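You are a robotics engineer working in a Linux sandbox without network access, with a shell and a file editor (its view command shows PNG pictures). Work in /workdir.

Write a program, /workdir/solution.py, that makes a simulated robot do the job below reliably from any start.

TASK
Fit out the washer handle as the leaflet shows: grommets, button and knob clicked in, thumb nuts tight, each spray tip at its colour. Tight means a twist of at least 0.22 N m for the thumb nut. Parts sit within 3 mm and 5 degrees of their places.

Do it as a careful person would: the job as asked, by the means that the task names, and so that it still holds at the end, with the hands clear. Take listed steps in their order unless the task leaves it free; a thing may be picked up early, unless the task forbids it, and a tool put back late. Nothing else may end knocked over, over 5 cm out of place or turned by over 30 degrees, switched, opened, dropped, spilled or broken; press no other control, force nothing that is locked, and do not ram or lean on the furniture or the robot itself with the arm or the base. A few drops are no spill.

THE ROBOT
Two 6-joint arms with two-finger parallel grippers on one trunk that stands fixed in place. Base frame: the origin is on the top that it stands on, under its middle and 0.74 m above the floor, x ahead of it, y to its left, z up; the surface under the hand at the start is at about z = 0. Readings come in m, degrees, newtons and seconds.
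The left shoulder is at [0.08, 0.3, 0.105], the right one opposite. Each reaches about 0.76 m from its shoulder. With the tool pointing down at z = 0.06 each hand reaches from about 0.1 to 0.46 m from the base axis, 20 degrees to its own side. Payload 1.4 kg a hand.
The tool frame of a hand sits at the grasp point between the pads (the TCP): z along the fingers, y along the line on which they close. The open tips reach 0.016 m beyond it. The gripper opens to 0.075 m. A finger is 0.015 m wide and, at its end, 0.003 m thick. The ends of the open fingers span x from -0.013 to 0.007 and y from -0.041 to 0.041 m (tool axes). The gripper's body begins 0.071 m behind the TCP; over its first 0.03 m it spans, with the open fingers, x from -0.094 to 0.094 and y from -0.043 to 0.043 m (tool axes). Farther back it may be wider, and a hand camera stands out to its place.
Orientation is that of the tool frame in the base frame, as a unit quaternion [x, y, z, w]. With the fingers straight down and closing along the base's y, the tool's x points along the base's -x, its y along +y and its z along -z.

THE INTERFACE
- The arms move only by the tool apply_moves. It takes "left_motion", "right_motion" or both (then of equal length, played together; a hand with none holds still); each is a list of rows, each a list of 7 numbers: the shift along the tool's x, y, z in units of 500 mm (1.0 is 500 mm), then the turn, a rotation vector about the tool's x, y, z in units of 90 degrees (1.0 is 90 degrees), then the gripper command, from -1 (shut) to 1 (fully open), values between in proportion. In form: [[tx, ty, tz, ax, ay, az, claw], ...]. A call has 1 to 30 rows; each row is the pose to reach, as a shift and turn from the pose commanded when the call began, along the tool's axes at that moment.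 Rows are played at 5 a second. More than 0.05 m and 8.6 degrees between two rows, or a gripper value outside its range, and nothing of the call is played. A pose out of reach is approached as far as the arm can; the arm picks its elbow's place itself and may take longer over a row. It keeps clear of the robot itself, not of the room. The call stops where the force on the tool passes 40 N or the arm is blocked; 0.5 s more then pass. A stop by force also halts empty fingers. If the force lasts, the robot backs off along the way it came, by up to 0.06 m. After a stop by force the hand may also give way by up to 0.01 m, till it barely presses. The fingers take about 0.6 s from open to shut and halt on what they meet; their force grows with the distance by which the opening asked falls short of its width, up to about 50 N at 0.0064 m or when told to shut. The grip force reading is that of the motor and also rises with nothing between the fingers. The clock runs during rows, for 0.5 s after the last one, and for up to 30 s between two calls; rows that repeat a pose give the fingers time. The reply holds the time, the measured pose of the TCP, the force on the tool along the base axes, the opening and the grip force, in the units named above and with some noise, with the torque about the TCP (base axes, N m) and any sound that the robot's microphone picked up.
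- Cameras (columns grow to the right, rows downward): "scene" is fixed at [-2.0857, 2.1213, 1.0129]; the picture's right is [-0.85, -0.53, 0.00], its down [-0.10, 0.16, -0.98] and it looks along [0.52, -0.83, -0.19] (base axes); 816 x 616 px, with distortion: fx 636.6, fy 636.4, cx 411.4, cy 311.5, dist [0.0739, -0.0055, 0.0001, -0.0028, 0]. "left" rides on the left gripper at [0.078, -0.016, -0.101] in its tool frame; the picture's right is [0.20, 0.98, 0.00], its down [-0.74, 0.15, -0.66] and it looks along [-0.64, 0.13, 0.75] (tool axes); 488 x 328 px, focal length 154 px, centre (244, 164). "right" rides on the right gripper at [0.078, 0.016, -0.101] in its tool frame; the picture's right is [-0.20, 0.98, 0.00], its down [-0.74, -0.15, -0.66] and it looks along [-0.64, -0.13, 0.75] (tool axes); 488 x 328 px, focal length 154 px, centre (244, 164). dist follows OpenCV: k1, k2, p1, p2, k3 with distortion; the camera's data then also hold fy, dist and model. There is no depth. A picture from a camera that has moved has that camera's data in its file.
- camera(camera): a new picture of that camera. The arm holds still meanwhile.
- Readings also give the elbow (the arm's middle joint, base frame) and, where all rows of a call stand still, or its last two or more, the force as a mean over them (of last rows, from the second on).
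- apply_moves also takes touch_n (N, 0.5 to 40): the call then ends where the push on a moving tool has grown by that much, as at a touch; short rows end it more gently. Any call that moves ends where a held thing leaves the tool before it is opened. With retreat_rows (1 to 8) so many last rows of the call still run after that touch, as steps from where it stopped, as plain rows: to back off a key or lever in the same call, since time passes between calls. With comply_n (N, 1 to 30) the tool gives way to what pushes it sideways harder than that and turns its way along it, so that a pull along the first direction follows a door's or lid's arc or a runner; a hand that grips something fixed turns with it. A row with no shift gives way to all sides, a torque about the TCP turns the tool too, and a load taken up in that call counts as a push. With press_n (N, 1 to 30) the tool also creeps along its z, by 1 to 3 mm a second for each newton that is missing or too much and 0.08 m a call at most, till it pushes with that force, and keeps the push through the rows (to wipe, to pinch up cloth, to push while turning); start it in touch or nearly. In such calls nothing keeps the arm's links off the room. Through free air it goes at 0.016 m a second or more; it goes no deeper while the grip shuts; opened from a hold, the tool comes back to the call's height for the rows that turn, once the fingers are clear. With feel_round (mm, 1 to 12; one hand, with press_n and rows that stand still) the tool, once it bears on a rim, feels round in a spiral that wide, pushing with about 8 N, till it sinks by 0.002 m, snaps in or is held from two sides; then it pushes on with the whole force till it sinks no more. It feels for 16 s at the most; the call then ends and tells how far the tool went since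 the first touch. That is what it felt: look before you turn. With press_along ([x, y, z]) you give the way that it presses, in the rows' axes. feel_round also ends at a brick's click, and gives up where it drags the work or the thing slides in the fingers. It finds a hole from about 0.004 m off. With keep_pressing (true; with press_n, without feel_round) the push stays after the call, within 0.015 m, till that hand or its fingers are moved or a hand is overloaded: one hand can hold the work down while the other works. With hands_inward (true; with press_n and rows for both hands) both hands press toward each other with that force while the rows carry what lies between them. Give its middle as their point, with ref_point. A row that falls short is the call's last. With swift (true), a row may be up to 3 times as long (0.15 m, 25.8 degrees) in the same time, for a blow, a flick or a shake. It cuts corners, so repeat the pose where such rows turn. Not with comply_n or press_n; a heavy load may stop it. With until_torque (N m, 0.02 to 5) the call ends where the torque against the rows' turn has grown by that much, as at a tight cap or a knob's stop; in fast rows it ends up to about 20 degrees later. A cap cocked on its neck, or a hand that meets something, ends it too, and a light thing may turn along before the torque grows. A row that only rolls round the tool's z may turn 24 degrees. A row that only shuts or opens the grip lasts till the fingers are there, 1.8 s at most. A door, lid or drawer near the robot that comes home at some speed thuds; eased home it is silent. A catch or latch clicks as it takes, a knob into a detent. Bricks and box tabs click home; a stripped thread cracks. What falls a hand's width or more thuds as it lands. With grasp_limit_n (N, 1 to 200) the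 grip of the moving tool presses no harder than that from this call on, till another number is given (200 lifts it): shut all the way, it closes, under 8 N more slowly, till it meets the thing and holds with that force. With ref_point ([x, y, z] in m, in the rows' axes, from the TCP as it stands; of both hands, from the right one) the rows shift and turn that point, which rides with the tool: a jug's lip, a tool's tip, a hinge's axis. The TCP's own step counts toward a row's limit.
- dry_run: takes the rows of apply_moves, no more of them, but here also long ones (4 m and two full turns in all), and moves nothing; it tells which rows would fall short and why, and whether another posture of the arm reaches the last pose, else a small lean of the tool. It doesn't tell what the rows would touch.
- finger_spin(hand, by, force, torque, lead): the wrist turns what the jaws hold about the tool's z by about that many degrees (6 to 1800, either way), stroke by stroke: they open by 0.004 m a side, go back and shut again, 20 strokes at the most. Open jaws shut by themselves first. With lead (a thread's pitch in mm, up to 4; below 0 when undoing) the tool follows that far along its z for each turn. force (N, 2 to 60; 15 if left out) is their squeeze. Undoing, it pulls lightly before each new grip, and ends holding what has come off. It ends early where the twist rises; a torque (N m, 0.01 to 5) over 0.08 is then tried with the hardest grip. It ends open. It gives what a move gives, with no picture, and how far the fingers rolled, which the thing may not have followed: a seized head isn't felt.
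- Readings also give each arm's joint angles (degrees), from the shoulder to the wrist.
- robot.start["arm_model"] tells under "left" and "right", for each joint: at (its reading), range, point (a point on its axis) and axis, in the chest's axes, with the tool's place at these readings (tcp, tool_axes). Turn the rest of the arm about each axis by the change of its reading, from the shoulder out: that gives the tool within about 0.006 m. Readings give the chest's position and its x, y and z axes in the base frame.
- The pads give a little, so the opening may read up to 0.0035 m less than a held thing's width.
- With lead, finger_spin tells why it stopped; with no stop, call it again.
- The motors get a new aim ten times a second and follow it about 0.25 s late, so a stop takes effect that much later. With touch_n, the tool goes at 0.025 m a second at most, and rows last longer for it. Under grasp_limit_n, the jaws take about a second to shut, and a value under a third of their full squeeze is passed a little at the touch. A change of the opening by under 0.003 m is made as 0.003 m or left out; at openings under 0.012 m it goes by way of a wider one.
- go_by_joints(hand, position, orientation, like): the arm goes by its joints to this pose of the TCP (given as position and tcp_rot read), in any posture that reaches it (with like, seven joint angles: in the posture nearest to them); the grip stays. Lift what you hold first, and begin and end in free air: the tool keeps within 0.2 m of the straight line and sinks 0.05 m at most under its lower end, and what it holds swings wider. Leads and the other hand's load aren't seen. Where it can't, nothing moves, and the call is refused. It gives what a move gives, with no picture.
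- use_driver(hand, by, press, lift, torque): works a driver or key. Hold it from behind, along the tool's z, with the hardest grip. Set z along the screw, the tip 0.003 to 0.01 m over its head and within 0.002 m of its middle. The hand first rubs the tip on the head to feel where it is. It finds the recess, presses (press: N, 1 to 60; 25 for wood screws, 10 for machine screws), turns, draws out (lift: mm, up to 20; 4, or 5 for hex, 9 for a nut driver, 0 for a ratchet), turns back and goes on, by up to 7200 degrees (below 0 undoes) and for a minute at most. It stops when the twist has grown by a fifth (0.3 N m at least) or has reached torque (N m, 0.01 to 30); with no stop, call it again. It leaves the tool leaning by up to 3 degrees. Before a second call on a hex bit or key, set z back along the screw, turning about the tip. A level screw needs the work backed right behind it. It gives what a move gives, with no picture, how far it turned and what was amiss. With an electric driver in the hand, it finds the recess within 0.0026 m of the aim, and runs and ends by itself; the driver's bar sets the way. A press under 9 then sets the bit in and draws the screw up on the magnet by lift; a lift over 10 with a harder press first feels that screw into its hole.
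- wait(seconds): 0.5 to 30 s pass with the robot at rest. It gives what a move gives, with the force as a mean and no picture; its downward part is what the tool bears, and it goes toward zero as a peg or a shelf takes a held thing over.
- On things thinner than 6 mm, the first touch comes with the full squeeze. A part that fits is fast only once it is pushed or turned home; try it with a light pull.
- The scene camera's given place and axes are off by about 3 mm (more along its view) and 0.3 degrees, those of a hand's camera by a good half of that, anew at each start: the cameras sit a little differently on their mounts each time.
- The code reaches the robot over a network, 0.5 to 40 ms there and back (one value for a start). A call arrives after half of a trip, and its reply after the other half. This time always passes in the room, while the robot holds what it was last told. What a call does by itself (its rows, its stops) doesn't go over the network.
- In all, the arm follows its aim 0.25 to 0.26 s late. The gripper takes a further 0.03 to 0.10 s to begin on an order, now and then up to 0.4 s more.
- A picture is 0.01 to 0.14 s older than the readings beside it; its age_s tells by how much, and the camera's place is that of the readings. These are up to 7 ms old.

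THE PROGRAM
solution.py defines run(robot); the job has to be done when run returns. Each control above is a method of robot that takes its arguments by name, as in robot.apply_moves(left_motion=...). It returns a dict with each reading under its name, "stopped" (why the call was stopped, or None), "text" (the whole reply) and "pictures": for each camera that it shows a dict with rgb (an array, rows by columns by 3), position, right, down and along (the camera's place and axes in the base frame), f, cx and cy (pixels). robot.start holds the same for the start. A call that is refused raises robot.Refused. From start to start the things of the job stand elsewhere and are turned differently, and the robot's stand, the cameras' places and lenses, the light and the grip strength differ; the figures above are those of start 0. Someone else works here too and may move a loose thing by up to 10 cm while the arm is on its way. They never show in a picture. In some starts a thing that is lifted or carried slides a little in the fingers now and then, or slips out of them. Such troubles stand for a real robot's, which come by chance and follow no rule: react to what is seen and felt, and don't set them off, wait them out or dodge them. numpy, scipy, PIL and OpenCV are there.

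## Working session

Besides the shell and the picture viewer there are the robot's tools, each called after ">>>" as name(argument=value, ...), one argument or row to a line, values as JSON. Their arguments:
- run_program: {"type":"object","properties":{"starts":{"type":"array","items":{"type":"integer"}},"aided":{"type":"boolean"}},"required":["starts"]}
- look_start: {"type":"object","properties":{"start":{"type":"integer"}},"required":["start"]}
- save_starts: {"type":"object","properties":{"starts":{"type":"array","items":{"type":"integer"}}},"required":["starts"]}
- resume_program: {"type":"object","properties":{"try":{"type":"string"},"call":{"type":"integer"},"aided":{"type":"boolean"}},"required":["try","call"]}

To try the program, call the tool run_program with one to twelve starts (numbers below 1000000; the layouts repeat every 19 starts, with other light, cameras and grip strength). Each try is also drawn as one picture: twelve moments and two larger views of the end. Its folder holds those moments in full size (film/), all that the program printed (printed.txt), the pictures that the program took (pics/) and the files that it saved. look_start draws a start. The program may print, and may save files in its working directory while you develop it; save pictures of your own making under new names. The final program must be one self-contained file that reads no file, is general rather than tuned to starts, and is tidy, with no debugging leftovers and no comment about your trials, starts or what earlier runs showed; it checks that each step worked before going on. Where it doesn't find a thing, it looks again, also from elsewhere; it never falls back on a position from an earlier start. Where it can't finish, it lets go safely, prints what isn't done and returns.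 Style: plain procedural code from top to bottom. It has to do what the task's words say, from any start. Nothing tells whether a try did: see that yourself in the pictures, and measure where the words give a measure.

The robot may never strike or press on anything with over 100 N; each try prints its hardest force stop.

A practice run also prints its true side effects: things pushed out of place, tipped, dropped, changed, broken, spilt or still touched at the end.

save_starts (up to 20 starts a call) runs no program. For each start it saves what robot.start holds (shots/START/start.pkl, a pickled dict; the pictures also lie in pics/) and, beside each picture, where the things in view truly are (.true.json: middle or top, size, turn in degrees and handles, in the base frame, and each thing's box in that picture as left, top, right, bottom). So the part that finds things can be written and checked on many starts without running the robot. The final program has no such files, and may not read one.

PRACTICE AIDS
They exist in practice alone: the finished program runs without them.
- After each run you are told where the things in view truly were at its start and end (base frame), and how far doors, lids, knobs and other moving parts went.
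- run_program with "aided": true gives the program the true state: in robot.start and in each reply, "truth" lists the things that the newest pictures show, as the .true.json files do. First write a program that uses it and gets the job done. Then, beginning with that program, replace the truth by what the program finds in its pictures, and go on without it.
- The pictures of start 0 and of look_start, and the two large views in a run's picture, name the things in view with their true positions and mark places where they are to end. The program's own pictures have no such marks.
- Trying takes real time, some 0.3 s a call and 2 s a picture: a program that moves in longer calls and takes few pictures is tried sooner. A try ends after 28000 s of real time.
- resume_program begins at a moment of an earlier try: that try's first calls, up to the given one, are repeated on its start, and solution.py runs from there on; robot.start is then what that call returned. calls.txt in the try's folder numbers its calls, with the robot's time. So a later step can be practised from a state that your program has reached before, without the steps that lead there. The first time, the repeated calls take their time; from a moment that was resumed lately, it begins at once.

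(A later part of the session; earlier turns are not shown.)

```bash
cd /workdir; cat src/p4_parts.py src/p5_find.py
```

```text
# ---------------------------------------------------------------- the parts' shapes

PAINTS = TIP_COLOURS + ["orange", "lime", "black", "grey", "brass", "steel", "hole", "other"]
RED, YELLOW, GREEN, WHITE, BLUE, ORANGE, LIME, BLACK, GREY, BRASS, STEEL, HOLE, OTHER = range(len(PAINTS))


def faced(edges, left, right, paints, sharp):
    """Edges with the normals and paints of the faces to their left and right, and whether they show as creases."""
    columns = [np.broadcast_to(column, (len(edges), np.shape(column)[-1])) for column in (left, right, paints, [sharp])]
    return np.hstack([edges] + columns)


def lathe(profile, lobes=0.0, sides=36):
    """The edges of a turned body. The profile runs from bottom to top as (radius, height, paint above) in mm."""
    angles = np.arange(sides) * 2 * np.pi / sides
    rings = []
    for radius, height, _ in profile:
        radius = radius - lobes * (radius > 12) * (1 - np.cos(6 * angles)) / 2
        rings.append(np.c_[radius * np.cos(angles), radius * np.sin(angles), height + 0 * angles] / 1000)
    normals = [unit(cross(np.roll(a + b, -1, 0) - a - b, np.roll(b - a, -1, 0) + b - a) * 1e6)
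               for a, b in zip(rings, rings[1:])]
    edges = []
    for k, (a, b) in enumerate(zip(rings, rings[1:])):
        paint = profile[k][2]
        for share in segment([0, 0, 0], [1, 0, 0], 0.0022 / norm(b - a)[0])[:, 0]:
            if abs(b - a)[0, 2] > 0.0012:
                edges.append(faced(np.c_[a + share * (b - a), unit(b - a)], np.roll(normals[k], 1, 0), normals[k],
                                   [paint, paint], 0))
        if k:
            chord = np.roll(a, -1, 0) - a
            ring = faced(np.c_[a + chord / 2, unit(chord)], normals[k], normals[k - 1], [paint, profile[k - 1][2]],
                         paint != profile[k - 1][2])
            edges.append(ring[::max(1, int(0.0022 / norm(chord).mean()))])
    return np.vstack(edges)


def block_edges(blocks):
    """The edges of a body made of boxes, without those where two boxes join flush."""
    edges = []
    for n, block in enumerate(blocks):
        for k, i, j in itertools.product(range(3), (-1, 1), (-1, 1)):
            along, left, right = np.eye(3)[k], i * np.eye(3)[(k + 1) % 3], j * np.eye(3)[(k + 2) % 3]
            along, half = along * i * j, (block.high - block.low) / 2
            middle = block.low + half + (left + right) * half
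            row = segment(middle - along * (half - 0.001), middle + along * (half - 0.001), 0.0035)
            outside = [row[:, :3] + 0.0005 * (a - b) for a, b in ((left, right), (right, left))]
            free = np.all([distance_to(other, points) > 0 for other in blocks for points in outside], 0)
            edges.append(faced(row[free], left, right, [block.paint] * 2, n < 2))
    return np.vstack(edges)


def make_kind(name, solids, edges, skin, turns):
    """A kind of part. Turns tells how often it repeats round its axis; zero for a round one."""
    volumes = [np.prod(solid.high - solid.low) for solid in solids]
    centre = np.average([(solid.low + solid.high) / 2 for solid in solids], 0, volumes)
    faces, rests = ConvexHull(skin).equations, [UP]
    for face in faces:
        foot = centre - (face[:3] @ centre + face[3]) * face[:3]
        up = -face[:3] if turns == 1 else np.array([norm(face[:2]), 0, -face[2]])
        if (faces[:, :3] @ foot + faces[:, 3]).max() < 1e-6 and max(rest @ up for rest in rests) < np.cos(9 * DEG):
            rests.append(up)
    low, high = skin.min(0), skin.max(0)
    middle = (low + high) / 2 * ([1, 1, 1] if turns == 1 else UP)
    return Record(name=name, solids=solids, edges=edges, skin=skin, turns=turns, rests=rests, centre=centre,
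                  middle=middle, height=high[2], radius=norm(skin - middle).max(), paint=solids[np.argmax(volumes)].paint)


def turned_kind(name, profile, lobes=0.0):
    steps = [(a, b) for a, b in zip(profile, profile[1:]) if b[1] - a[1] > 0.9]
    solids = [drum((a[0] + b[0] - lobes * (a[0] > 12)) / 2000, a[1] / 1000, b[1] / 1000, a[2]) for a, b in steps]
    skin = np.vstack([circle(0, 0, z / 1000, r / 1000, r * 5.2e-4)[:, :3] for r, z, paint in profile
                      if r > 2.9 and paint != HOLE])
    return make_kind(name, solids, lathe(profile, lobes), skin, 6 if lobes else 0)


def bracket_kind(name, paint, blocks):
    """A plate with two holes, the one for the stud at its origin, and blocks (in mm) on its far end."""
    blocks = [box(*np.array(block) / 1000, paint) for block in [(-18, 64, -16, 16, 0, 7.8)] + blocks]
    edges = [block_edges(blocks)]
    for x in (0, PIN_X - STUD_X):
        edges.append(faced(circle(x, 0, blocks[0].high[2], 0.0035, 0.0018), UP, UP, [HOLE, paint], 1))
        edges.append(faced(circle(x, 0, 0, 0.0035, 0.0018), -UP, -UP, [paint, HOLE], 1))
    corners = [corner for block in blocks for corner in itertools.product(*zip(block.low, block.high))]
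    return make_kind(name, blocks, np.vstack(edges), np.vstack([corners, edges[0][::5, :3]]), 1)


TIPS = [turned_kind(TIP_COLOURS[paint] + " spray tip", [
    (0, 0, BRASS), (4.6, 0, BRASS), (5.5, 1.5, BRASS), (5.5, 16, paint), (10.2, 16, paint), (10.3, 29, paint),
    (8.8, 34, paint), (2.8, 34, STEEL), (0, 34, STEEL)]) for paint in range(5)]
CLEANER = turned_kind("tip cleaner", [(0, 0, STEEL), (3, 0, STEEL), (3, 17.7, ORANGE), (7.4, 17.7, ORANGE),
                                      (7.4, 38, ORANGE), (5, 42, ORANGE), (0, 42, ORANGE)])
GROMMET = turned_kind("grommet", [(0, 0, HOLE), (6, 0, BLACK), (9.3, 0, BLACK), (9.4, 7.8, BLACK), (13.5, 7.8, BLACK),
                                  (13.5, 15, BLACK), (6, 15, HOLE), (0, 15, HOLE)])
NUT = turned_kind("thumb nut", [(0, 0, HOLE), (3, 0, BLACK), (9.9, 0, BLACK), (9.9, 6, BLACK), (15.8, 6, BLACK),
                                (17, 7.5, BLACK), (17, 15.4, BLACK), (14.3, 18, BLACK), (0, 18, BLACK)], 2.7)
BUTTON = turned_kind("stop button", [(0, 0, BLACK), (9.8, 0, BLACK), (9.8, 10, BLACK), (13.4, 10, BLACK), (13.4, 18, BLACK),
                                     (10.8, 18, RED), (10.8, 21.5, RED), (5, 23.3, RED), (0, 23.3, RED)])
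KNOB = turned_kind("soap knob", [(0, 0, HOLE), (3.3, 0, BLUE), (15, 0, BLUE), (14.9, 16, BLUE), (12.9, 18, BLUE),
                                 (0, 18, BLUE)])
HOOK = bracket_kind("hose hook", LIME, [(54.3, 64, -15.8, 15.8, 7.8, 55), (64, 84, -15.8, 15.8, 48, 55)])
HOLDER = bracket_kind("gun holder", GREY, [(52.2, 64, -21.5, 21.5, 7.8, 19), (53, 63, -21.3, -13.5, 19, 51.3),
                                           (53, 63, 13.5, 21.3, 19, 51.3)])


def outline(view, kind, pose, covers=()):
    """A part's edges as a camera would see them, with the paints to their left and right."""
    eye = apply(inverse(pose), view.pose[:3, 3])
    rays = unit(eye - kind.edges[:, :3])
    facing = np.sum(kind.edges[:, 6:12].reshape(-1, 2, 3) * rays[:, None], -1)
    front = facing > 0
    keep = (front[:, 0] != front[:, 1]) | ((facing > 0.22).all(1) & (kind.edges[:, 14] > 0))
    edges, front, rays = kind.edges[keep], front[keep], rays[keep]
    beside = edges[:, :3] + unit(cross(rays, edges[:, 3:6])) * np.where(front[:, :1], -0.0007, 0.0007)
    nearest, behind = np.full(len(edges), np.inf), np.full(len(edges), OTHER)
    for solid in kind.solids:
        enter, leave = ray_spans(solid, beside, -rays, 0.0003)
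        first = (leave > enter) & (enter < nearest)
        nearest, behind = np.where(first, enter, nearest), np.where(first, solid.paint, behind)
    paints = np.where(front, edges[:, 12:14], behind[:, None]).astype(int)
    points = apply(pose, edges[:, :3])
    keep = (nearest > -0.004) & ((paints[:, 0] != paints[:, 1]) | (edges[:, 14] > 0))
    keep &= norm(cross(rays, edges[:, 3:6])) > 0.3
    keep[keep] = ~hidden(points[keep], view.pose[:3, 3], covers, 0.0006)
    return edges[keep, :6], paints[keep]
# ---------------------------------------------------------------- telling paints apart

# For each coloured paint: its hue and that hue's leeway in degrees, and the least saturation.
HUES = {RED: (27, 13, 0.55), YELLOW: (77, 14, 0.75), GREEN: (164, 17, 0.5), BLUE: (-106, 22, 0.35),
        ORANGE: (50, 10, 0.82), LIME: (122, 20, 0.5), BRASS: (82, 35, 0.25)}
# How much it tells against an edge that the same paint lies on its other side too.
DISTINCT = np.array([0.9, 0.9, 0.9, 0.0, 0.9, 0.7, 0.9, 0.5, 0.0, 0.5, 0.0, 0.0, 0.0], np.float32)
MAT_SPOTS = np.array([(x, y, BOARD_Z) for x in np.arange(-0.13, 0.17, 0.02) for y in np.arange(-0.42, 0.42, 0.02)
                      if abs(y) > 0.22])


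def ramp(x, low, high):
    return np.clip((x - low) / (high - low), 0, 1)


def balance_colours(views):
    """Learn each camera's white from the grey mat."""
    for arm in job.arms:
        greys = []
        for view in [view for view in views if view.arm is arm]:
            pixels, depth = project(view, MAT_SPOTS)
            seen = in_sight(view, pixels, depth) & ~hidden(MAT_SPOTS, view.pose[:3, 3], FIXTURE)
            if seen.sum() > 30:
                greys.append(np.median(sample(view.image, pixels[seen][None])[0], 0))
        arm.white = np.float32(np.median(greys, 0) if greys else [145] * 3)


def paint_maps(view):
    """One map for each paint of how like it each pixel is, stacked one under the other."""
    if view.maps is None:
        r, g, b = cv2.split(view.image / view.arm.white + np.float32(0.03))
        light = (r + g + b) / 3
        saturation, hue = cv2.cartToPolar((r - g) / light, ((r + g) / 2 - b) / light)
        maps, glare = np.ones((len(PAINTS), *light.shape), np.float32), 1 + 1.5 * ramp(light, 0.8, 1.4)
        for paint, (middle, leeway, least) in HUES.items():
            maps[paint] = ramp(np.abs(wrap(hue - middle * DEG)), 1.3 * leeway * DEG, 0.7 * leeway * DEG)
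            maps[paint] *= ramp(saturation * glare, 0.7 * least, 1.15 * least) * ramp(light, 0.08, 0.16)
        maps[BLACK] = ramp(light, 0.68, 0.42) * ramp(saturation * light, 0.125, 0.065)
        maps[HOLE] = ramp(light, 0.8, 0.35)
        maps[WHITE] = maps[GREY] = ramp(saturation, 0.22, 0.11) * ramp(light, 0.2, 0.4)
        maps[STEEL] = ramp(saturation, 0.9, 0.5)
        view.maps = (maps * 255).astype(np.uint8).reshape(-1, light.shape[1])
    return view.maps


def edge_merit(view, left, right, paints):
    """From 0 to 1, how much the pixels either side of edges (rows) look like the edges' paints."""
    maps = paint_maps(view)
    inside, outside = sample(view.image, left) / view.arm.white, sample(view.image, right) / view.arm.white
    level = (inside + outside) @ np.full(3, 1 / 6, np.float32) + 0.15
    darker = (outside - inside) @ np.full(3, 0.577, np.float32)
    contrast = np.where(paints[:, :1] == HOLE, darker, np.where(paints[:, 1:] == HOLE, -darker, norm(inside - outside)))
    merit = ramp(contrast / level, 0.04, 0.22)
    for here, there, paint, beside in ((left, right, *paints.T), (right, left, *paints.T[::-1])):
        offset = np.c_[0 * paint, paint * len(view.image)][:, None].astype(np.float32)
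        merit = merit * sample(maps, here + offset) / 255
        merit = merit * (1 - (DISTINCT[paint] * (beside == OTHER))[:, None] * sample(maps, there + offset) / 255)
    return merit


# ---------------------------------------------------------------- fitting a part's pose


def drawn(view, edges, pose):
    """The pixels, normals and depths of a part's edges."""
    pixels, depth = project(view, apply(pose, edges[:, :3]))
    along = unit(project(view, apply(pose, edges[:, :3] + 1e-4 * edges[:, 3:6]))[0] - pixels)
    return pixels, along[:, ::-1] * [1, -1], depth


def trace(view, kind, pose, covers, reach):
    """Search across a part's edges, as far as the reach in metres."""
    edges, paints = outline(view, kind, pose, covers)
    pixels, normals, depth = drawn(view, edges, pose)
    keep = in_sight(view, pixels, depth)
    if keep.sum() < 6:
        return None
    edges, paints, pixels, normals = edges[keep], paints[keep], pixels[keep], normals[keep]
    scale = view.f / np.median(depth[keep])
    reach = np.ceil(np.clip(reach * scale, 1.5, 9))
    offsets = np.arange(-reach - 1, reach + 1.01, 0.5)
    grid = pixels[:, None] + offsets[:, None] * normals[:, None]
    profile = sample(view.image, grid, cv2.INTER_CUBIC)
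    slope, grid, offsets = norm(profile[:, 2:] - profile[:, :-2]), grid[:, 2:-2], offsets[2:-2]
    apart = np.clip(0.0014 * scale, 1.1, 2.0) * normals[:, None]
    merit = edge_merit(view, grid + apart, grid - apart, paints)
    left, mid, right = slope[:, :-2], slope[:, 1:-1], slope[:, 2:]
    score = (mid >= left) & (mid >= right)
    score = score * np.sqrt(mid) * merit * np.exp(-(offsets / reach) ** 2 * 0.8)
    best = (np.arange(len(edges)), score.argmax(1))
    offset = offsets[best[1]] + 0.25 * (left - right)[best] / np.minimum((left - 2 * mid + right)[best], -1e-6)
    return Record(points=edges[:, :3], pixels=pixels + normals * offset[:, None], normals=normals, reach=reach,
                  scale=scale, merit=merit[best] * (score[best] > 0), paints=paints,
                  worth=np.where(paints[:, 0] == paints[:, 1], 0.4, 1.0) * np.where((paints == HOLE).any(1), 1.5, 1.0))


def fit_part(views, kind, pose, spread, covers=FIXTURE, reaches=(0.004, 0.0025, 0.0015, 0.001)):
    """Fit a pose, known within the spread, to pictures. Gives it with its share of matching edges.

    Each picture may be a little out of place, most of all along its line of sight.
    """
    middle, count, doubts = frame(kind.middle), 6 + 3 * len(views), [np.diag(np.square(spread))]
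    start = pose = pose @ middle
    for view in views:
        sight = (pose[:3, 3] - view.pose[:3, 3]) * 0.0004 / kind.radius
        loose = 1e-5 if len(views) == 1 else 0.0006 if view.fitted else 0.0015
        doubts.append(np.outer(sight, sight) + np.eye(3) * loose ** 2)
    prior, slips = np.linalg.inv(block_diag(*doubts)), np.zeros((len(views), 3))
    for reach in reaches:
        traces = [trace(view, kind, shifted(pose, slip) @ inverse(middle), covers, reach) for view, slip in zip(views, slips)]
        for _ in range(2):
            H, g, hits, total = prior.copy(), prior @ np.r_[step_between(pose, start), -slips.ravel()], 0.0, 0.0
            for k, (view, found) in enumerate(zip(views, traces)):
                if found:
                    points = apply(pose, found.points - kind.middle)
                    miss, gradient = edge_misses(view, points + slips[k], found.pixels, found.normals)
                    J = np.zeros((len(miss), count))
                    J[:, :3] = J[:, 6 + 3 * k:9 + 3 * k] = gradient
                    J[:, 3:6] = cross(points - pose[:3, 3], gradient)
                    weights = found.merit * found.worth / (1 + (miss / (0.33 * found.reach)) ** 2) / (0.4 * found.reach) ** 2
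                    H, g = H + J.T @ (J * weights[:, None]), g + J.T @ (weights * miss)
                    close = np.exp(-(miss / (0.45 + 0.0005 * found.scale)) ** 2)
                    hits += np.sum(found.worth * ramp(found.merit, 0, 0.5) * close) * found.scale / 1000
                    total += found.worth.sum() * found.scale / 1000
            step = np.linalg.solve(H, g)
            pose, slips = nudged(pose, step[:6]), slips + step[6:].reshape(-1, 3)
    return Record(kind=kind, pose=pose @ inverse(middle), share=hits / (total + 3), rank=hits / (total + 3), seen=total)


# ---------------------------------------------------------------- searching for parts

STANDING = np.r_[0.005, 0.005, 0.0008, 0.7 * DEG, 0.7 * DEG, 20 * DEG]
LYING = np.r_[0.005, 0.005, 0.003, 15 * DEG, 15 * DEG, 20 * DEG]


def middle_of(part):
    return apply(part.pose, part.kind.middle)


def tilt_of(pose):
    return np.arccos(np.clip(pose[2, 2], -1, 1))


def drop_height(points):
    """How far sets of points have to rise, or to sink, to rest on the bench or the fixture."""
    return (floor_under(points) - points[..., 2]).max(-1)


def postures(kind, upright):
    """Turns of a part in which it may lie about."""
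    leaning = [rot_y(tilt * DEG) @ UP for tilt in ((-20, 20) if kind.turns == 1 else (25, 48, 135))]
    for up in [UP] if upright else kind.rests[1:] + leaning:
        count = 24 if kind.turns == 1 else 12 if abs(up[2]) < 0.99 else 36 // kind.turns // 3 * 6 if kind.turns else 1
        for k in range(count if kind.turns != 6 or abs(up[2]) < 0.99 else 2):
            yield rot_z(2 * np.pi * k / count) @ aligning(up, UP)


def scan(views, kind, place, span, upright):
    """Try a part's outline in many poses round a place. Gives the best for each turn of it, best first."""
    pitch = 0.004 if kind.turns == 1 else 0.0025
    steps = np.arange(-np.ceil(span / pitch), np.ceil(span / pitch) + 1) * pitch
    shifts = np.array([(x, y, 0) for x in steps for y in steps if np.hypot(x, y) <= span + pitch / 2])
    rack = norm(place[:2] - rack_holes()).min() < span + 0.005 and kind in TIPS and upright
    results = []
    for axes in postures(kind, upright):
        pose = frame([*place[:2], 0], axes) @ frame(-kind.middle)
        if kind.turns == 1:
            shifts[:, 2] = floor_under(place + shifts) - apply(pose, kind.skin)[:, 2].min()
        else:
            shifts[:, 2] = drop_height(apply(pose, kind.skin[::2]) + shifts[:, None] * [1, 1, 0])
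        if rack:
            shifts[norm((place + shifts)[:, None, :2] - rack_holes()).min(1) < 0.004, 2] -= 0.016
        typical, sums, counts = np.median(shifts[:, 2]) * UP, np.zeros(len(shifts)), np.full(len(shifts), 6.0)
        for view in views:
            edges, paints = outline(view, kind, shifted(pose, typical))
            edges, paints = edges[::1 + len(edges) // 60], paints[::1 + len(edges) // 60]
            normals = drawn(view, edges, shifted(pose, typical))[1]
            pixels, depth = project(view, apply(pose, edges[:, :3])[:, None] + shifts)
            seen = in_sight(view, pixels, depth)
            apart = normals[:, None] * np.maximum(0.7 * pitch * view.f / np.maximum(depth[..., None], 0.03), 1.2)
            sums += np.sum(edge_merit(view, pixels + apart, pixels - apart, paints) * seen, 0)
            counts += seen.sum(0)
        best = np.argmax(sums / counts)
        results.append((sums[best] / counts[best], shifted(pose, shifts[best])))
    return sorted(results, key=lambda result: -result[0])


def views_of(place, radius, views, count=3):
    """The pictures that show a place best, and from different sides."""
    points, ranked = place + radius * np.vstack([np.eye(3), -np.eye(3)[:2], [0, 0, 0]]) * [1, 1, 0.5], []
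    for view in views:
        pixels, depth = project(view, points)
        seen = (in_sight(view, pixels, depth) & ~hidden(points, view.pose[:3, 3], FIXTURE)).mean()
        if seen > 0.45:
            ranked.append([seen ** 2 / np.sqrt(depth[-1] * norm(place - view.pose[:3, 3])), view])
    chosen = []
    while ranked and len(chosen) < count:
        chosen.append(ranked.pop(int(np.argmax([value for value, _ in ranked])))[1])
        for entry in ranked:
            entry[0] *= min(1, 0.5 + norm(unit(entry[1].pose[:3, 3] - place) - unit(chosen[-1].pose[:3, 3] - place)))
    return chosen


def identify(views, kinds, place, span, covers, enough=0.72):
    """The kind and pose that explain best what lies near a place."""
    fits = []
    for upright, kind in itertools.product((True, False), kinds):
        near = views_of(place, kind.radius, views)
        if not near or not upright and any(fit.share > enough for fit in fits):
            continue
        guesses = scan(near, kind, place, span + 0.015 * (kind.turns == 1), upright)[:2 if upright else 5]
        for pose in [pose for rough, pose in guesses if rough > 0.13]:
            flat = abs(pose[2, 2]) > 0.999
            fits.append(fit_part(near, kind, pose, STANDING if flat else LYING, covers))
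            fits[-1].rank += 0.05 * flat + 0.02 * upright
            if flat and 0.2 < fits[-1].share < 0.85:
                fits.append(fit_part(near, kind, fits[-1].pose, LYING * [1, 1, 2, 1, 1, 1], covers,
                                     (0.006, 0.005, 0.004, 0.0025, 0.0015, 0.001)))
    best = max(fits, key=lambda fit: fit.rank, default=None)
    if best and best.kind is KNOB:
        best.pose = knob_way_up(views_of(place, KNOB.radius, views), best.pose, covers)
    return best


def knob_way_up(views, pose, covers):
    """Only its hole tells the knob's ends apart."""
    poses, holes = [pose, pose @ frame(2 * KNOB.middle, rot_x(np.pi))], [[], []]
    for view, k in itertools.product(views, (0, 1)):
        found = trace(view, KNOB, poses[k], covers, 0.0015)
        holes[k] += list(found.merit[(found.paints == HOLE).any(1)]) if found else []
    seen = [np.sum(np.array(merits) - 0.45) for merits in holes]
    return poses[int(seen[1] > seen[0])]


def oddness(view):
    """Where grey and white pixels differ from their like nearby, as they don't on the bare mat."""
    grey = cv2.erode(np.split(paint_maps(view), len(PAINTS))[GREY], np.ones((3, 3), np.uint8)).astype(np.float32) / 255
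    light = np.log(cv2.GaussianBlur((view.image / view.arm.white).mean(2), (0, 0), 0.7) + 0.1)
    weight, first, second = [cv2.GaussianBlur(grey * light ** k, (0, 0), 3) for k in range(3)]
    return ramp(np.sqrt(np.maximum(second * weight - first ** 2, 0)) / (weight + 0.15), 0.02, 0.08)


def darkness(view):
    """Where a picture is darker than round about, as black parts are on the dark panel."""
    light = view.image.mean(2).astype(np.uint8)
    return ramp(cv2.GaussianBlur(light, (0, 0), 1.5) / (cv2.medianBlur(light, 61) + np.float32(1)), 0.92, 0.72)


def places_of(paint, views, spots, known):
    """Where the pictures agree that something of a paint lies, likeliest first."""
    votes, weights = np.zeros(len(spots)), np.full(len(spots), 0.25)
    for view in views:
        eye, (pixels, depth) = view.pose[:3, 3], project(view, spots)
        seen = np.flatnonzero(in_sight(view, pixels, depth) & (norm(spots - eye) < 0.45))
        seen = seen[~hidden(spots[seen], eye, FIXTURE + known, -0.001)]
        if len(seen):
            like = cv2.GaussianBlur(np.split(paint_maps(view), len(PAINTS))[paint], (0, 0), 2.0)
            like = sample(like, pixels[seen][:, None])[:, 0] / 255
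            if paint in (WHITE, GREY):
                behind = eye + (spots[seen] - eye) * ((eye[2] - BOARD_Z) / (eye[2] - spots[seen, 2]))[:, None]
                on_mat = distance_to(BOARD, behind) < 0.007
                like = np.where(on_mat, sample(oddness(view), pixels[seen][:, None])[:, 0], like)
            if paint == BLACK:
                behind = eye + (spots[seen] - eye) * ((eye[2] - PANEL_Z) / (eye[2] - spots[seen, 2]))[:, None]
                like *= np.where(distance_to(PANEL, behind) < 0.002, sample(darkness(view), pixels[seen][:, None])[:, 0], 1)
            weight = np.minimum(0.2 / norm(spots[seen] - eye), 1.5) ** 2
            votes[seen] += weight * like
            weights[seen] += weight
    votes, places = votes / weights, []
    while votes.max() > 0.3 and len(places) < 24:
        near = norm(spots[:, :2] - spots[votes.argmax(), :2]) < 0.014
        places.append(np.average(spots[near], 0, votes[near] ** 4))
        votes[norm(spots[:, :2] - places[-1][:2]) < 0.02] = 0
    return places


def solids_of(parts):
    return [solid for part in parts for solid in placed(part.kind.solids, part.pose)]


def others_of(part):
    return solids_of([other for other in job.parts if other.pose is not None and other is not part])


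def overlaps(fit, others):
    return gap_of(apply(fit.pose, fit.kind.centre)[None], np.zeros(1), solids_of(others)) < 0.003 or any(
        norm(middle_of(fit) - middle_of(other)) < 0.012 for other in others)


def find_parts(views, regions):
    """Search pictures for the missing parts within some regions."""
    spots = np.array([(x, y, z) for region in regions for x in np.arange(*region[:2], 0.006)
                      for y in np.arange(*region[2:], 0.006) for z in (0.009, 0.024)])
    spots[:, 2] += floor_under(spots)
    spots = spots[gap_of(spots[:, None], np.zeros(1), BACKDROP) > 0]
    wanted = [part for part in job.parts if part is not job.left.held and part is not job.right.held]
    for paint in (LIME, RED, BLUE, YELLOW, GREEN, ORANGE, BLACK, GREY, WHITE):
        kinds = [part.kind for part in wanted if part.pose is None
                 and (part.kind.paint == paint or part.kind is BUTTON and paint == RED)]
        known = [part for part in job.parts if part.pose is not None]
        covers, fits = solids_of(known), []
        for place in places_of(paint, views, spots, covers) if kinds else []:
            sure = [fit for fit in fits if fit.share > 0.66]
            if len(sure) >= len(kinds):
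                break
            if gap_of(place[None], np.zeros(1), solids_of(sure)) > 0.01:
                fit = identify(views, list({kind.name: kind for kind in kinds}.values()), place, 0.009, FIXTURE + covers)
                fits += [fit] if fit and fit.share > 0.4 and not overlaps(fit, known + sure) else []
        for fit in sorted(fits, key=lambda fit: -fit.rank):
            part = next((part for part in wanted if part.kind is fit.kind and part.pose is None), None)
            if part and not overlaps(fit, known):
                part.pose, part.last = fit.pose, None
                part.sure = int(fit.share > 0.62 and tilt_of(fit.pose) < 3 * DEG and fit.kind is not KNOB)
                known.append(part)
```

```bash
cd /workdir; cat src/p8_run.py; sed -n 1,260p src/p7_work.py
```

```text
# ---------------------------------------------------------------- the job, step by step


def glance(part, slant=0.0):
    """A picture of a part that has just been worked on, if the hand's camera sees it at a slant from where it is."""
    views = views_of(middle_of(part), part.kind.radius, [look(arm) for arm in job.arms if not arm.parked])
    return [view for view in views if norm(unit(view.pose[:3, 3] - middle_of(part))[:2]) > slant]


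def fasten(part):
    """Check a part that has been put in its seat, and push or turn it home if it needs that."""
    kind = part.kind
    if not part.clicked:
        if kind is NUT or kind in CLICKING and part.pushes == 0:
            rise = check_seat(part, glance(part), 0.009 if kind is NUT else 0.004)
        else:
            rise = check_seat(part, [] if kind in CLICKING else glance(part, 0.22))
        if rise is None:
            examine(part)
        elif kind is NUT:
            part.fitted = tighten(part)
        elif (part.pushes >= 3 and rise < 0.0006) if kind in CLICKING else rise < 0.0022:
            part.fitted = True
        elif kind.turns != 1:
            push_home(part)
    if part.fitted or part.clicked:
        part.pose, part.fitted = part.seat, True


def loose_like(part):
    """The loose parts that would do for this part's seat, the plainest first. One that blocks it is the only choice."""
    alike = [other for other in job.parts if other.kind is part.kind and not other.fitted and other.pose is not None
             and (other is part or not in_seat(other))]
    blocking = [other for other in alike if norm((middle_of(other) - part.seat[:3, 3])[:2]) < 0.025]
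    return sorted(blocking or alike, key=lambda other: (tilt_of(other.pose) > 3 * DEG) + norm(middle_of(other) - part.seat[:3, 3]))


def exchange(part, other):
    for name in ("pose", "last", "sure"):
        vars(part)[name], vars(other)[name] = vars(other)[name], vars(part)[name]


def choose_move(part):
    """Of like parts, take the one that is easiest to bring to this seat. Gives the plan for it."""
    best = None
    for other in loose_like(part):
        exchange(part, other)
        move = plan_move(part)
        exchange(part, other)
        if move and (best is None or move.cost < best[0].cost):
            best = move, other
        if best and best[0].cost < 4:
            break
    if best:
        exchange(part, best[1])
    return best and best[0]


def find_again(part):
    """Search for parts that went missing: near where they were, and for this one farther and farther round."""
    for lost in job.parts:
        if lost.pose is None and lost.last is not None:
            place, lost.last = lost.last, None
            search_near(place)
    for regions in (BESIDE_HANDLE, ROUND_HANDLE, OUTSKIRTS, BESIDE_HANDLE + ROUND_HANDLE):
        if not loose_like(part):
            take_stock(regions)
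    return bool(loose_like(part))


def carry(part, move):
    """Pick a part up and take it to its seat or to the next stopover."""
    arm = move.arm
    if pick_up(part, move):
        part.pushes, part.turned, part.clicked = 0, 0.0, False
        if not (set_down(arm, move.stopovers) if move.stopovers else insert(arm)):
            put_aside(arm)


def out_of_time():
    return job.reply["clock"] > 6000


def bring_home(part):
    """Fit one part, whatever has become of it."""
    stuck, searched = 0, False
    for _ in range(22):
        note(end=True)
        if job.shaken:
            realign()
        if part.fitted or out_of_time() or not find_again(part):
            return
        exchange(part, loose_like(part)[0])
        seated = in_seat(part)
        if seated and stuck < (1 if part.kind.turns == 1 else 4):
            fasten(part)
            stuck += 1
            continue
        if not ready_for(part) or seated and part.kind is NUT:
            return
        move = choose_move(part)
        note(*["NO PLAN", part.kind.name] * (move is None))
        if not part.sure:
            examine(part)
        elif move:
            stuck = 0
            carry(part, move)
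        elif not searched:
            search_near(middle_of(part))
            searched = True
        else:
            return


def inspect():
    """Look the handle over once more and strike off the parts that are no longer in their places."""
    views = survey(spots_in((-0.08, 0.09), (-0.17, 0.18)), 1.6)
    for part in job.parts:
        if part.fitted and part.kind is not GROMMET:
            note(part.kind.name)
            rise = check_seat(part, views_of(middle_of(part), part.kind.radius, views))
            part.fitted = rise is not None and rise < 0.0025
            if rise is None:
                lose(part)
    note(end=True)


def ready_for(part):
    """Whether what lies under a part is in place."""
    return stack_of(part)[0] is part or stack_of(part)[0].fitted


def run(robot):
    views = begin(robot)
    if not views:
        print("Nothing is done: the handle was not found.")
        return
    take_stock(BESIDE_HANDLE, views)
    views.clear()
    for patience in (2, 3, 4):
        while due := [part for part in job.parts if not part.fitted and part.failures < patience and ready_for(part)]:
            part = min(due, key=lambda part: (part.step, part.failures))
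            bring_home(part)
            part.failures += not part.fitted and ready_for(part)
            note("==", part.kind.name, part.fitted, round(job.reply["clock"]), end=True)
        inspect()
        if all(part.fitted for part in job.parts):
            break
    for arm in job.arms:
        put_aside(arm)
        park(arm)
    missing = [part.kind.name for part in job.parts if not part.fitted]
    print("Not done: " + ", ".join(missing) + "." if missing else "All parts are fitted.")
# ---------------------------------------------------------------- keeping track of the loose parts

# Regions of the bench, each as x from, x to, y from, y to.
BESIDE_HANDLE = [(-0.23, 0.25, 0.2, 0.53), (-0.23, 0.25, -0.51, -0.2)]
ROUND_HANDLE = [(-0.25, 0.22, -0.2, 0.2)]
OUTSKIRTS = [(-0.33, 0.33, 0.53, 0.66), (-0.33, 0.2, -0.66, -0.51), (-0.33, -0.23, -0.53, 0.53), (0.25, 0.33, 0.2, 0.53)]


def drift_in(views):
    """The shift and turn on the bench by which the work frame would fit the panel, as pictures show it."""
    leeway = np.diag(np.array([0.004, 0.004, 1.5 * DEG]) ** 2)
    H, g = np.linalg.inv(leeway), np.zeros(3)
    for view in views:
        expected, J = view.pose, np.eye(6)[:, [0, 1, 5]]
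        J[:3, 2] = cross(UP, expected[:3, 3])
        weight, hits, share = fit_camera(view, expected, view.doubt + J @ leeway @ J.T, (14, 9, 6, 4, 3, 2, 1.5), PANEL_EDGES)
        if hits > 60 and share > 0.5:
            weight = weight @ np.linalg.inv(np.eye(6) + view.doubt @ weight)
            H, g = H + J.T @ weight @ J, g + J.T @ weight @ step_between(expected, view.pose)
    x, y, angle = np.linalg.solve(H, g)
    return frame([x, y, 0], rot_z(angle))


def realign():
    """The handle lies loose on its board. Measure how far it has been pushed, and move the work frame with it."""
    job.shaken, views = False, []
    for middle in (0.06, 0, -0.06):
        marks = np.array([(x, middle + y, PANEL_Z) for x in (-0.04, LABEL_X, 0.06) for y in (-0.05, 0, 0.05)])
        _, arm, pose = best_view(job.arms, marks, lambda arm, poses, seen: np.minimum(seen, 1).sum(1), (0.14, 0.2))
        if pose is not None and use(arm) and travel(arm, pose):
            views.append(snapshot(arm))
    drift = drift_in(views)
    note("realign", len(views), drift[:2, 3] * 1e3, "%.2f" % (drift[1, 0] / DEG), end=True)
    job.board = drift @ job.board
    for arm in job.arms:
        for model in (arm.model, arm.mean):
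            base = drift @ base_frame(model)
            model[BASE] = np.r_[base[:3, 3], turn_of(base[:3, :3])]
        arm.sightings = [(q, lag, torque, drift @ seen, weight) for q, lag, torque, seen, weight in arm.sightings]
        arm.fix = np.eye(4)
    for part in job.parts:
        if part.pose is not None and not in_seat(part):
            part.pose = drift @ part.pose


def lose(part):
    part.last, part.pose, part.fitted = middle_of(part), None, False


def refit(part, views):
    """Fit a loose part to new pictures, starting from where it was."""
    spread = STANDING if tilt_of(part.pose) < 3 * DEG else LYING * [0.6, 0.6, 0.4, 0.4, 0.4, 0.5]
    return fit_part(views, part.kind, part.pose, spread, FIXTURE + others_of(part))


def take_stock(regions, first_views=()):
    """Look over some regions, forget the parts that are gone from their places and find the missing ones."""
    job.unexplored = [box(*region, 0, 0.075) for region in regions]
    views = [*first_views] + [view for region in regions for view in survey(spots_in(region[:2], region[2:]))]
    job.unexplored = []
    if first_views:
        balance_colours(views)
    for part in job.parts:
        near = part.pose is not None and not part.fitted and views_of(middle_of(part), part.kind.radius, views)
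        if near and not in_seat(part):
            fit = refit(part, near)
            if fit.seen > 30 and fit.share < 0.3:
                lose(part)
    find_parts(views, regions)
    note("stock", len(views), "missing", [part.kind.name for part in job.parts if part.pose is None], end=True)


def search_near(place):
    x, y = np.clip(place[:2], [-0.2, -0.55], [0.15, 0.55])
    take_stock([(x - 0.125, x + 0.125, y - 0.125, y + 0.125)])


def close_views(place, radius):
    """Two pictures of a place from close by and from different sides."""
    targets, views = place + circle(0, 0, 0, radius, 1)[::2, :3], []

    def merit(arm, poses, seen):
        ways = unit((poses @ arm.mount)[:, :3, 3] - place)
        apart = [norm(ways - unit(view.pose[:3, 3] - place)) / 0.8 for view in views]
        return seen.mean(1) * (seen > 0).mean(1) * np.min(apart + [np.ones(len(ways))], 0)

    for _ in range(4):
        view = len(views) < 2 and look_from(*best_view(job.arms, targets, merit, (0.12, 0.2))[1:])
        views += [view] if view else []
    return views


def examine(part):
    """Make sure from close by how a loose part lies. Its "sure" counts the looks in a row that agree on that."""
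    place, kind = middle_of(part), part.kind
    views, covers = close_views(place, kind.radius), FIXTURE + others_of(part)
    part.sure += 1
    if views:
        fits = [identify(views, [kind], place, 0.012, covers, 0.8)] + [refit(part, views)] * (kind is not KNOB)
        fit = max(filter(None, fits), key=lambda fit: fit.rank, default=None)
        farther = fit and fit.share < 0.6 and identify(views, [kind], place, 0.026, covers, 0.8)
        fit = farther if farther and farther.share > max(fit.share + 0.1, 0.55) else fit
        note("examine", kind.name, *(["%.2f" % fit.share, middle_of(fit) * 1e3, "t%.0f" % (tilt_of(fit.pose) / DEG)] if fit else []), view=views[-1], tag="exam", fit=fit and (kind.name, fit.pose), end=True)
        if fit and fit.share > 0.42:
            part.pose, part.sure = fit.pose, part.sure if norm(middle_of(fit) - place) < 0.002 else 1
        else:
            lose(part)


# ---------------------------------------------------------------- picking up and setting down

# How far a part may be from where it is thought to be: when just gripped, when carried, and after a slip.
GRIPPED = np.r_[0.0015, 0.0015, 0.0004, [2.5 * DEG] * 3]
CARRIED = np.r_[0.0004, 0.0004, 0.0008, [1 * DEG] * 3]
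SLID = np.r_[0.0004, 0.0004, 0.002, [1.5 * DEG] * 3]
SWUNG = np.r_[0.0004, 0.0004, 0.002, [4.5 * DEG] * 3]
# A grommet stays round only in a very light grip.
RUBBER_OPENING = 0.0234
# Where to aim in turn until a part enters: away from the camera and across its view.
ENTRY_SEARCH = np.array([(-0.3, 0), (-1.3, 0), (0.7, 0), (-0.4, 0.9), (-0.4, -0.9), (-2.2, 0), (1.6, 0), (0, 0)]) / 1000


def held_pose(arm):
    return tool_pose(arm) @ arm.grip


def swung(grip, pitch):
    """A grip after the part has swung between the pads by so many degrees."""
    return frame([0, 0, 0.011], rot_y(pitch * DEG)) @ frame([0, 0, -0.011]) @ grip


def fit_held(view, kind, tool, grip, covers, swings):
    """Fit a held part to a picture. Where it doesn't sit as it did, try the ways in which it may have slipped."""
    fits = [fit_part([view], kind, tool @ grip, CARRIED, covers)]
    moved = norm(middle_of(fits[0]) - apply(tool @ grip, kind.middle)) > 0.0015
    # A bracket is held at its far end, so it swings as soon as its plate bears on the stud.
    for pitch in (-13, -6, 6, 13) if kind.turns == 1 else ():
        fits.append(fit_part([view], kind, tool @ swung(grip, pitch), CARRIED, covers))
        fits[-1].rank -= 0.1
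    for pitch, slide in itertools.product(swings, (-0.003, 0.003, -0.007)):
        if pitch == 0 and moved or max(fit.share for fit in fits) < (0.35 if pitch else 0.55):
            start = shifted(tool @ swung(grip, pitch), slide * UP)
            fits.append(fit_part([view], kind, start, SWUNG if pitch else SLID, covers))
            fits[-1].rank -= (0.02 if moved else 0.12) + 0.012 * abs(pitch)
    return max(fits, key=lambda fit: fit.rank)


def see_in_hand(arm, free=True):
    """Take a picture and measure how the held part sits between the pads. Gives whether it is there.

    Unless the part hangs free, the arm is bent and too little of the part shows to tell that it has swung.
    """
    if arm.held is None:
        return False
    part, view = arm.held, look(arm, free)
    tool = tool_pose(arm)
    fit = fit_held(view, part.kind, tool, arm.first_grip, FIXTURE + others_of(part), (0, -14, 14) if free else (0,))
    slip = step_between(tool @ arm.first_grip @ frame(part.kind.middle), fit.pose @ frame(part.kind.middle))
    slipped = norm(slip[:3]) > 0.002 or norm(slip[3:]) > 6 * DEG
    note("hand %.2f" % fit.share, *[slip[:3] * 1e3, "%.0f" % (norm(slip[3:]) / DEG)] * int(slipped or norm(slip[:3]) > 0.0006), *["SLIP"] * int(slipped), view=view, tag="hand", fit=(part.kind.name, fit.pose))
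    if fit.share > 0.3:
        arm.grip = inverse(tool) @ fit.pose
        arm.first_grip = arm.grip if slipped and fit.share > 0.5 else arm.first_grip
    elif part.kind is GROMMET:
        # The jaws stand where they were told to, so only the picture tells that a grommet is gone.
        note("GONE")
        part.last = tool[:3, 3] if part.last is None else part.last
        let_go(arm)
    return arm.held is not None


def jaws(arm, opening):
    """Set the jaws with the arm relaxed, so that it neither drags the part nor jumps when it lets go."""
    play(arm, [arm.q] * 2, opening)


def back_off(arm, rise=0.04):
    return move_straight(arm, above(arm, tool_pose(arm), rise))


def let_go(arm):
    arm.held = None
    play(arm, [arm.q] * 2)
    set_grip(arm, arm.width + SPARE_WIDTH + 0.002)
    back_off(arm)


def opening_for(part, move):
    """The opening that keeps the fingers farthest from both the part and what lies round it."""
    spares, solids = np.array([0.007, 0.0095, 0.012]), surroundings(move.arm, part)
    gaps = [room(move.arm, move.tool[None], move.width + 2 * spare, solids, tips=0.004)[0] for spare in spares]
    return move.width + 2 * spares[np.argmax(np.minimum(spares, gaps).round(3))]


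def pick_up(part, move):
    """Look at a part once more from close by, grip it and lift it. Gives whether it is in the hand."""
    arm, kind = move.arm, part.kind
    arm.failures.append(move.tool)
    if not use(arm) or not travel(arm, above(arm, move.tool, 0.04), opening_for(part, move)):
        note("NO WAY to pick")
        return False
    view = look(arm)
    fit = refit(part, [view])
    note("pick", kind.name, arm.name, "%.1f" % move.cost, "lean%.0f" % (np.arccos(-move.tool[2, 2]) / DEG), "%.2f" % fit.share, (middle_of(fit) - middle_of(part)) * 1e3, view=view, tag="pick", fit=(kind.name, fit.pose))
    if fit.share < 0.4 and fit.seen > 20 and part.sure < 2:
        examine(part)
        return False
    if fit.share < 0.4 and norm(middle_of(fit) - middle_of(part)) > 0.003:
        fit.pose = part.pose
    turned = fit.pose[:3, :3] @ part.pose[:3, :3].T if kind.turns else aligning(part.pose[:3, 2], fit.pose[:3, 2])
    tool = frame(middle_of(fit), turned) @ frame(-middle_of(part)) @ move.tool
    part.pose = fit.pose
    if approach(arm, tool):
        settle(arm, tool, tries=8)
    miss = step_between(tool, tool_pose(arm))[:3]
    there = norm(miss[:2]) < 0.004 and -0.0045 < miss[2] < 0.0025
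    note("e", miss * 1e3)
    if there:
        jaws(arm, RUBBER_OPENING if kind is GROMMET else 0.0)
        note("w%.1f" % (arm.width * 1e3))
    if not there or abs(arm.width - move.width) > 0.006:
        set_grip(arm, move.width + SPARE_WIDTH)
        back_off(arm)
        part.sure = 0
        return False
    view = look(arm, False)
    grip = inverse(tool_pose(arm)) @ tool @ move.grip
    grip = shifted(grip, [0, (apply(move.grip, kind.centre) - apply(grip, kind.centre))[1], 0])
    fit = fit_part([view], kind, tool_pose(arm) @ grip, GRIPPED, FIXTURE + others_of(part))
    note("grip %.2f" % fit.share, (middle_of(fit) - apply(tool_pose(arm) @ grip, kind.middle)) * 1e3, view=view, tag="grip", fit=(kind.name, fit.pose))
    if kind.turns == 1 and fit.share < 0.4 and part.regrips < 2:
        # A bracket has turned in the closing jaws.
        part.regrips, part.sure = part.regrips + 1, 0
        let_go(arm)
        return False
    arm.grip = arm.first_grip = inverse(tool_pose(arm)) @ fit.pose if fit.share > 0.4 else grip
    arm.held, part.origin, part.pose, part.last = part, part.pose, None, None
    back_off(arm, 0.035)
    if kind is GROMMET and not see_in_hand(arm):
        part.pose, part.last, part.sure = part.origin, None, 0
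    if arm.held:
        arm.failures.pop()
    return arm.held is part


def lower(arm, point, height):
    """Bring a point of the tool to a height with the shoulder alone, so that nothing else slips."""
    return adjust(arm, touchdown(arm, point, height)[0] - arm.q)


def needs_new_grip(arm):
    """Whether a nut sits so near the pads' edge that it could swivel on its stud, which no picture would tell."""
    part = arm.held
    ahead, _, out = apply(arm.grip, 0.0115 * UP)
    poor = part.kind is NUT and part.regrips < 2 and (ahead > 0.0038 or out > 0.013)
    part.regrips += poor
    note(*["REGRIP %.1f %.1f" % (ahead * 1e3, out * 1e3)] * int(poor))
    return poor
```

```bash
cd /workdir; cp -r src /tmp/src_036; cat dev/tl.py; cat dev/tf.py; grep -n "\.paint\b" src/*.py | cut -c1-170; cd dev; time python _e.py
```

```text
from harness import *; library(globals())
import sys
def load(run):
    log=pickle.load(open(f'/workdir/runs/{run}/log.pkl','rb')); return log, light_views(run)
def things(r):
    t=r.get('truth') or []
    return t['things'] if isinstance(t,dict) else t
KINDS={k.name:k for k in TIPS+[CLEANER,GROMMET,NUT,BUTTON,KNOB,HOOK,HOLDER]}
def work_of(log):
    """base->work transform from the last true places of seated things"""
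    P=[];H=None
    for n,k,r in log[::-1]:
        for t in things(r):
            if t['name']=='washer handle' and H is None: H=t
        if H: break
    R=rot_z(-(H['yaw']+90)*DEG); T=frame([0.024,0,0],R)@frame(-np.array([*H['centre'][:2],0]))
    seats=[apply(p.seat,p.kind.middle) for p in make_parts() if p.kind.turns!=1]; A=[];B=[]; got=set()
    for n,k,r in log[::-1][:400]:
        for t in things(r):
            p=apply(T,t['centre']); j=np.argmin(norm(seats-p))
            if norm(seats[j]-p)<0.0035 and (j,tuple(t['centre'])) not in got: got.add((j,tuple(t['centre']))); A.append(p); B.append(seats[j])
    A,B=np.array(A),np.array(B); a=A-A.mean(0); b=B-B.mean(0); ang=np.arctan2(np.sum(a[:,0]*b[:,1]-a[:,1]*b[:,0]),np.sum(a[:,:2]*b[:,:2]))
    return frame(B.mean(0)*[1,1,0],rot_z(ang))@frame(-A.mean(0)*[1,1,0])@T
def true_near(log,call,W,name,at,limit=0.03):
    c=[t for t in things(log[call][2]) if t['name'] in name]
    t=min(c,key=lambda t:norm(apply(W,t['centre'])-at),default=None)
    return (apply(W,t['centre']),t['tilt']) if t and norm(apply(W,t['centre'])-at)<limit else (None,None)
def note(*a,**k): pass
job.left,job.right=job.arms=make_arm('left',1),make_arm('right',-1); job.unexplored=[]; job.picture_size=(328,488)
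def revive(v):
    loaded(v); arm=job.arms[v.name=='right']; job.focal=v.f; arm.white=v.white; arm.model[MOUNT]=step_between(arm.mount,v.mount)
    v.arm=arm; v.free=free_of_hand(arm,v.width); v.maps=None
    v.known=[Record(kind=KINDS[n],pose=T) for n,T in v.parts if T is not None]; v.covers=solids_of(v.known)
    return v
def patch(v,c,radius,img=None,n=170):
    p,d=project(v,c); r=max(int((radius*1.25+0.012)*v.f/d),12); x,y=np.rint(p).astype(int); s=n/(2*r)
    M=np.array([[-s,0,n/2+s*x],[0,-s,n/2+s*y]],float); im=cv2.warpAffine(v.image if img is None else img,M,(n,n),flags=cv2.INTER_CUBIC)
    if img is None: im=(255*(np.clip(im[...,::-1],0,255)/255)**0.65)
    else: im=np.dstack([im]*3)
    return im.astype('u1').copy(),lambda P:(P@M[:,:2].T+M[:,2]-0.5).round().astype(int)
def merit_tile(v,k,T,covers):
    im,pix=patch(v,apply(T,k.middle),k.radius); f=trace(v,k,T,covers,0.001)
    if f:
        for p,m in zip(pix(f.pixels),f.merit): dots(im,[p],(0,255,0) if m>0.4 else (0,200,255) if m>0.1 else (0,0,255))
    return im
job.board=np.eye(4)
from harness import *; library(globals())
def setup(run):
    V=load_views(run); job.arms=[Record(name=n,side=s) for n,s in(('left',1),('right',-1))]; job.mapped=[]
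    for v in V: v.arm=job.arms[v.name=='right']; v.maps=None
    return V
if __name__=='__main__':
  pass
  for run in [r for r in RUNS if len(sys.argv)<2 or r.split('start')[1] in sys.argv[1:]]:
    V=[v for v in setup(run) if v.tag!='close']; balance_colours(V); t0=time.time()
    job.parts=[Record(kind=k,pose=None) for k in TIPS+[GROMMET]*5+[CLEANER,NUT,NUT,BUTTON,KNOB,HOOK,HOLDER]]
    find_parts(V,(-0.23,0.25,0.2,0.53),job.parts[12:]); find_parts(V,(-0.23,0.25,-0.51,-0.2),job.parts[:11]); find_parts(V,(-0.23,0.25,0.2,0.53),job.parts)
    T=pickle.load(open(f'/workdir/runs/{run}/truth.pkl','rb')); out=[]
    for p in job.parts:
        if p.pose is None: out.append('MISSING '+p.kind.name); continue
        t=min([t for t in T if t['name'] in p.kind.name] or [dict(at=np.zeros(3),tilt=0)],key=lambda t:norm(t['at']-middle_of(p))); e=(middle_of(p)-t['at'])*1000; tl=tilt_of(p.pose)/DEG
        if norm(e)>4.5 or abs(tl-t['tilt'])>4 or p.share<0.6: out.append(f"{p.kind.name} s{p.share:.2f} e{e.round()} tilt {tl:.0f}/{t['tilt']}")
    print(run,round(time.time()-t0,1),'s',out)
src/p4_parts.py:48:            edges.append(faced(row[free], left, right, [block.paint] * 2, n < 2))
src/p4_parts.py:65:                  middle=middle, height=high[2], radius=norm(skin - middle).max(), paint=solids[np.argmax(volumes)].paint)
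src/p4_parts.py:118:        nearest, behind = np.where(first, enter, nearest), np.where(first, solid.paint, behind)
src/p5_find.py:299:                 and (part.kind.paint == paint or part.kind is BUTTON and paint == RED)]
21 camera [ 42.  388.1  24. ] 0
1167 apply_moves [ 41.  388.1  59. ] 0
1168 apply_moves [-39.2  62.4  65. ] 2
1193 camera [-40.2  64.4  49. ] 0
[147.0413 151.1699 135.6597]
[155.4404 155.3433 140.25  ]
[4, 11, 16, 12, 8, 13]
4 0.44 45.56516451193353 [ 39.5161 387.8587  23.4357]
   top [[[176.  45.  35.]]] side [[[17. 18. 13.]]]
11 0.25 47.393654267331435 [ 39.3794 387.9104  23.446 ]
   top [[[154.  41.  33.]]] side [[[25. 22. 18.]]]
16 0.25 39.11957258174204 [ 38.9993 387.1901  23.4468]
   top [[[133.  45.  40.]]] side [[[17. 15. 10.]]]
12 0.26 55.12200506565936 [ 39.5699 387.9134  23.4825]
   top [[[188.  55.  45.]]] side [[[35. 34. 28.]]]
8 0.34 19.10321356939696 [ 38.7554 390.9285  23.6413]
   top [[[154.  67.  56.]]] side [[[33. 19. 16.]]]
13 0.52 53.801382025706445 [ 38.8833 387.6759  23.4422]
   top [[[190.  50.  38.]]] side [[[18. 17. 15.]]]
330 0.76 118.61167658958584 [ 39.6793 388.3039  23.4381]
   top [[[176.  46.  38.]]] side [[[20. 20. 16.]]]
331 0.64 144.0553975215272 [ 39.634  388.2922  23.5489]
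   top [[[166.  45.  34.]]] side [[[35. 35. 30.]]]
332 0.39 87.86019632555023 [ 39.8081 388.3649  23.5147]
   top [[[180.  47.  35.]]] side [[[36. 36. 30.]]]
0.32638837735325665 [ 39.259  387.6464  23.5629] 0.18518781970824622
0 [array([0.0387, 0.3875, 0.0302]), array([0.06  , 0.3928, 0.021 ])]
7 [array([0.0001, 0.353 , 0.0211]), array([0.0322, 0.381 , 0.0218])]
real	0m1.712s
user	0m1.762s
sys	0m0.120s
```

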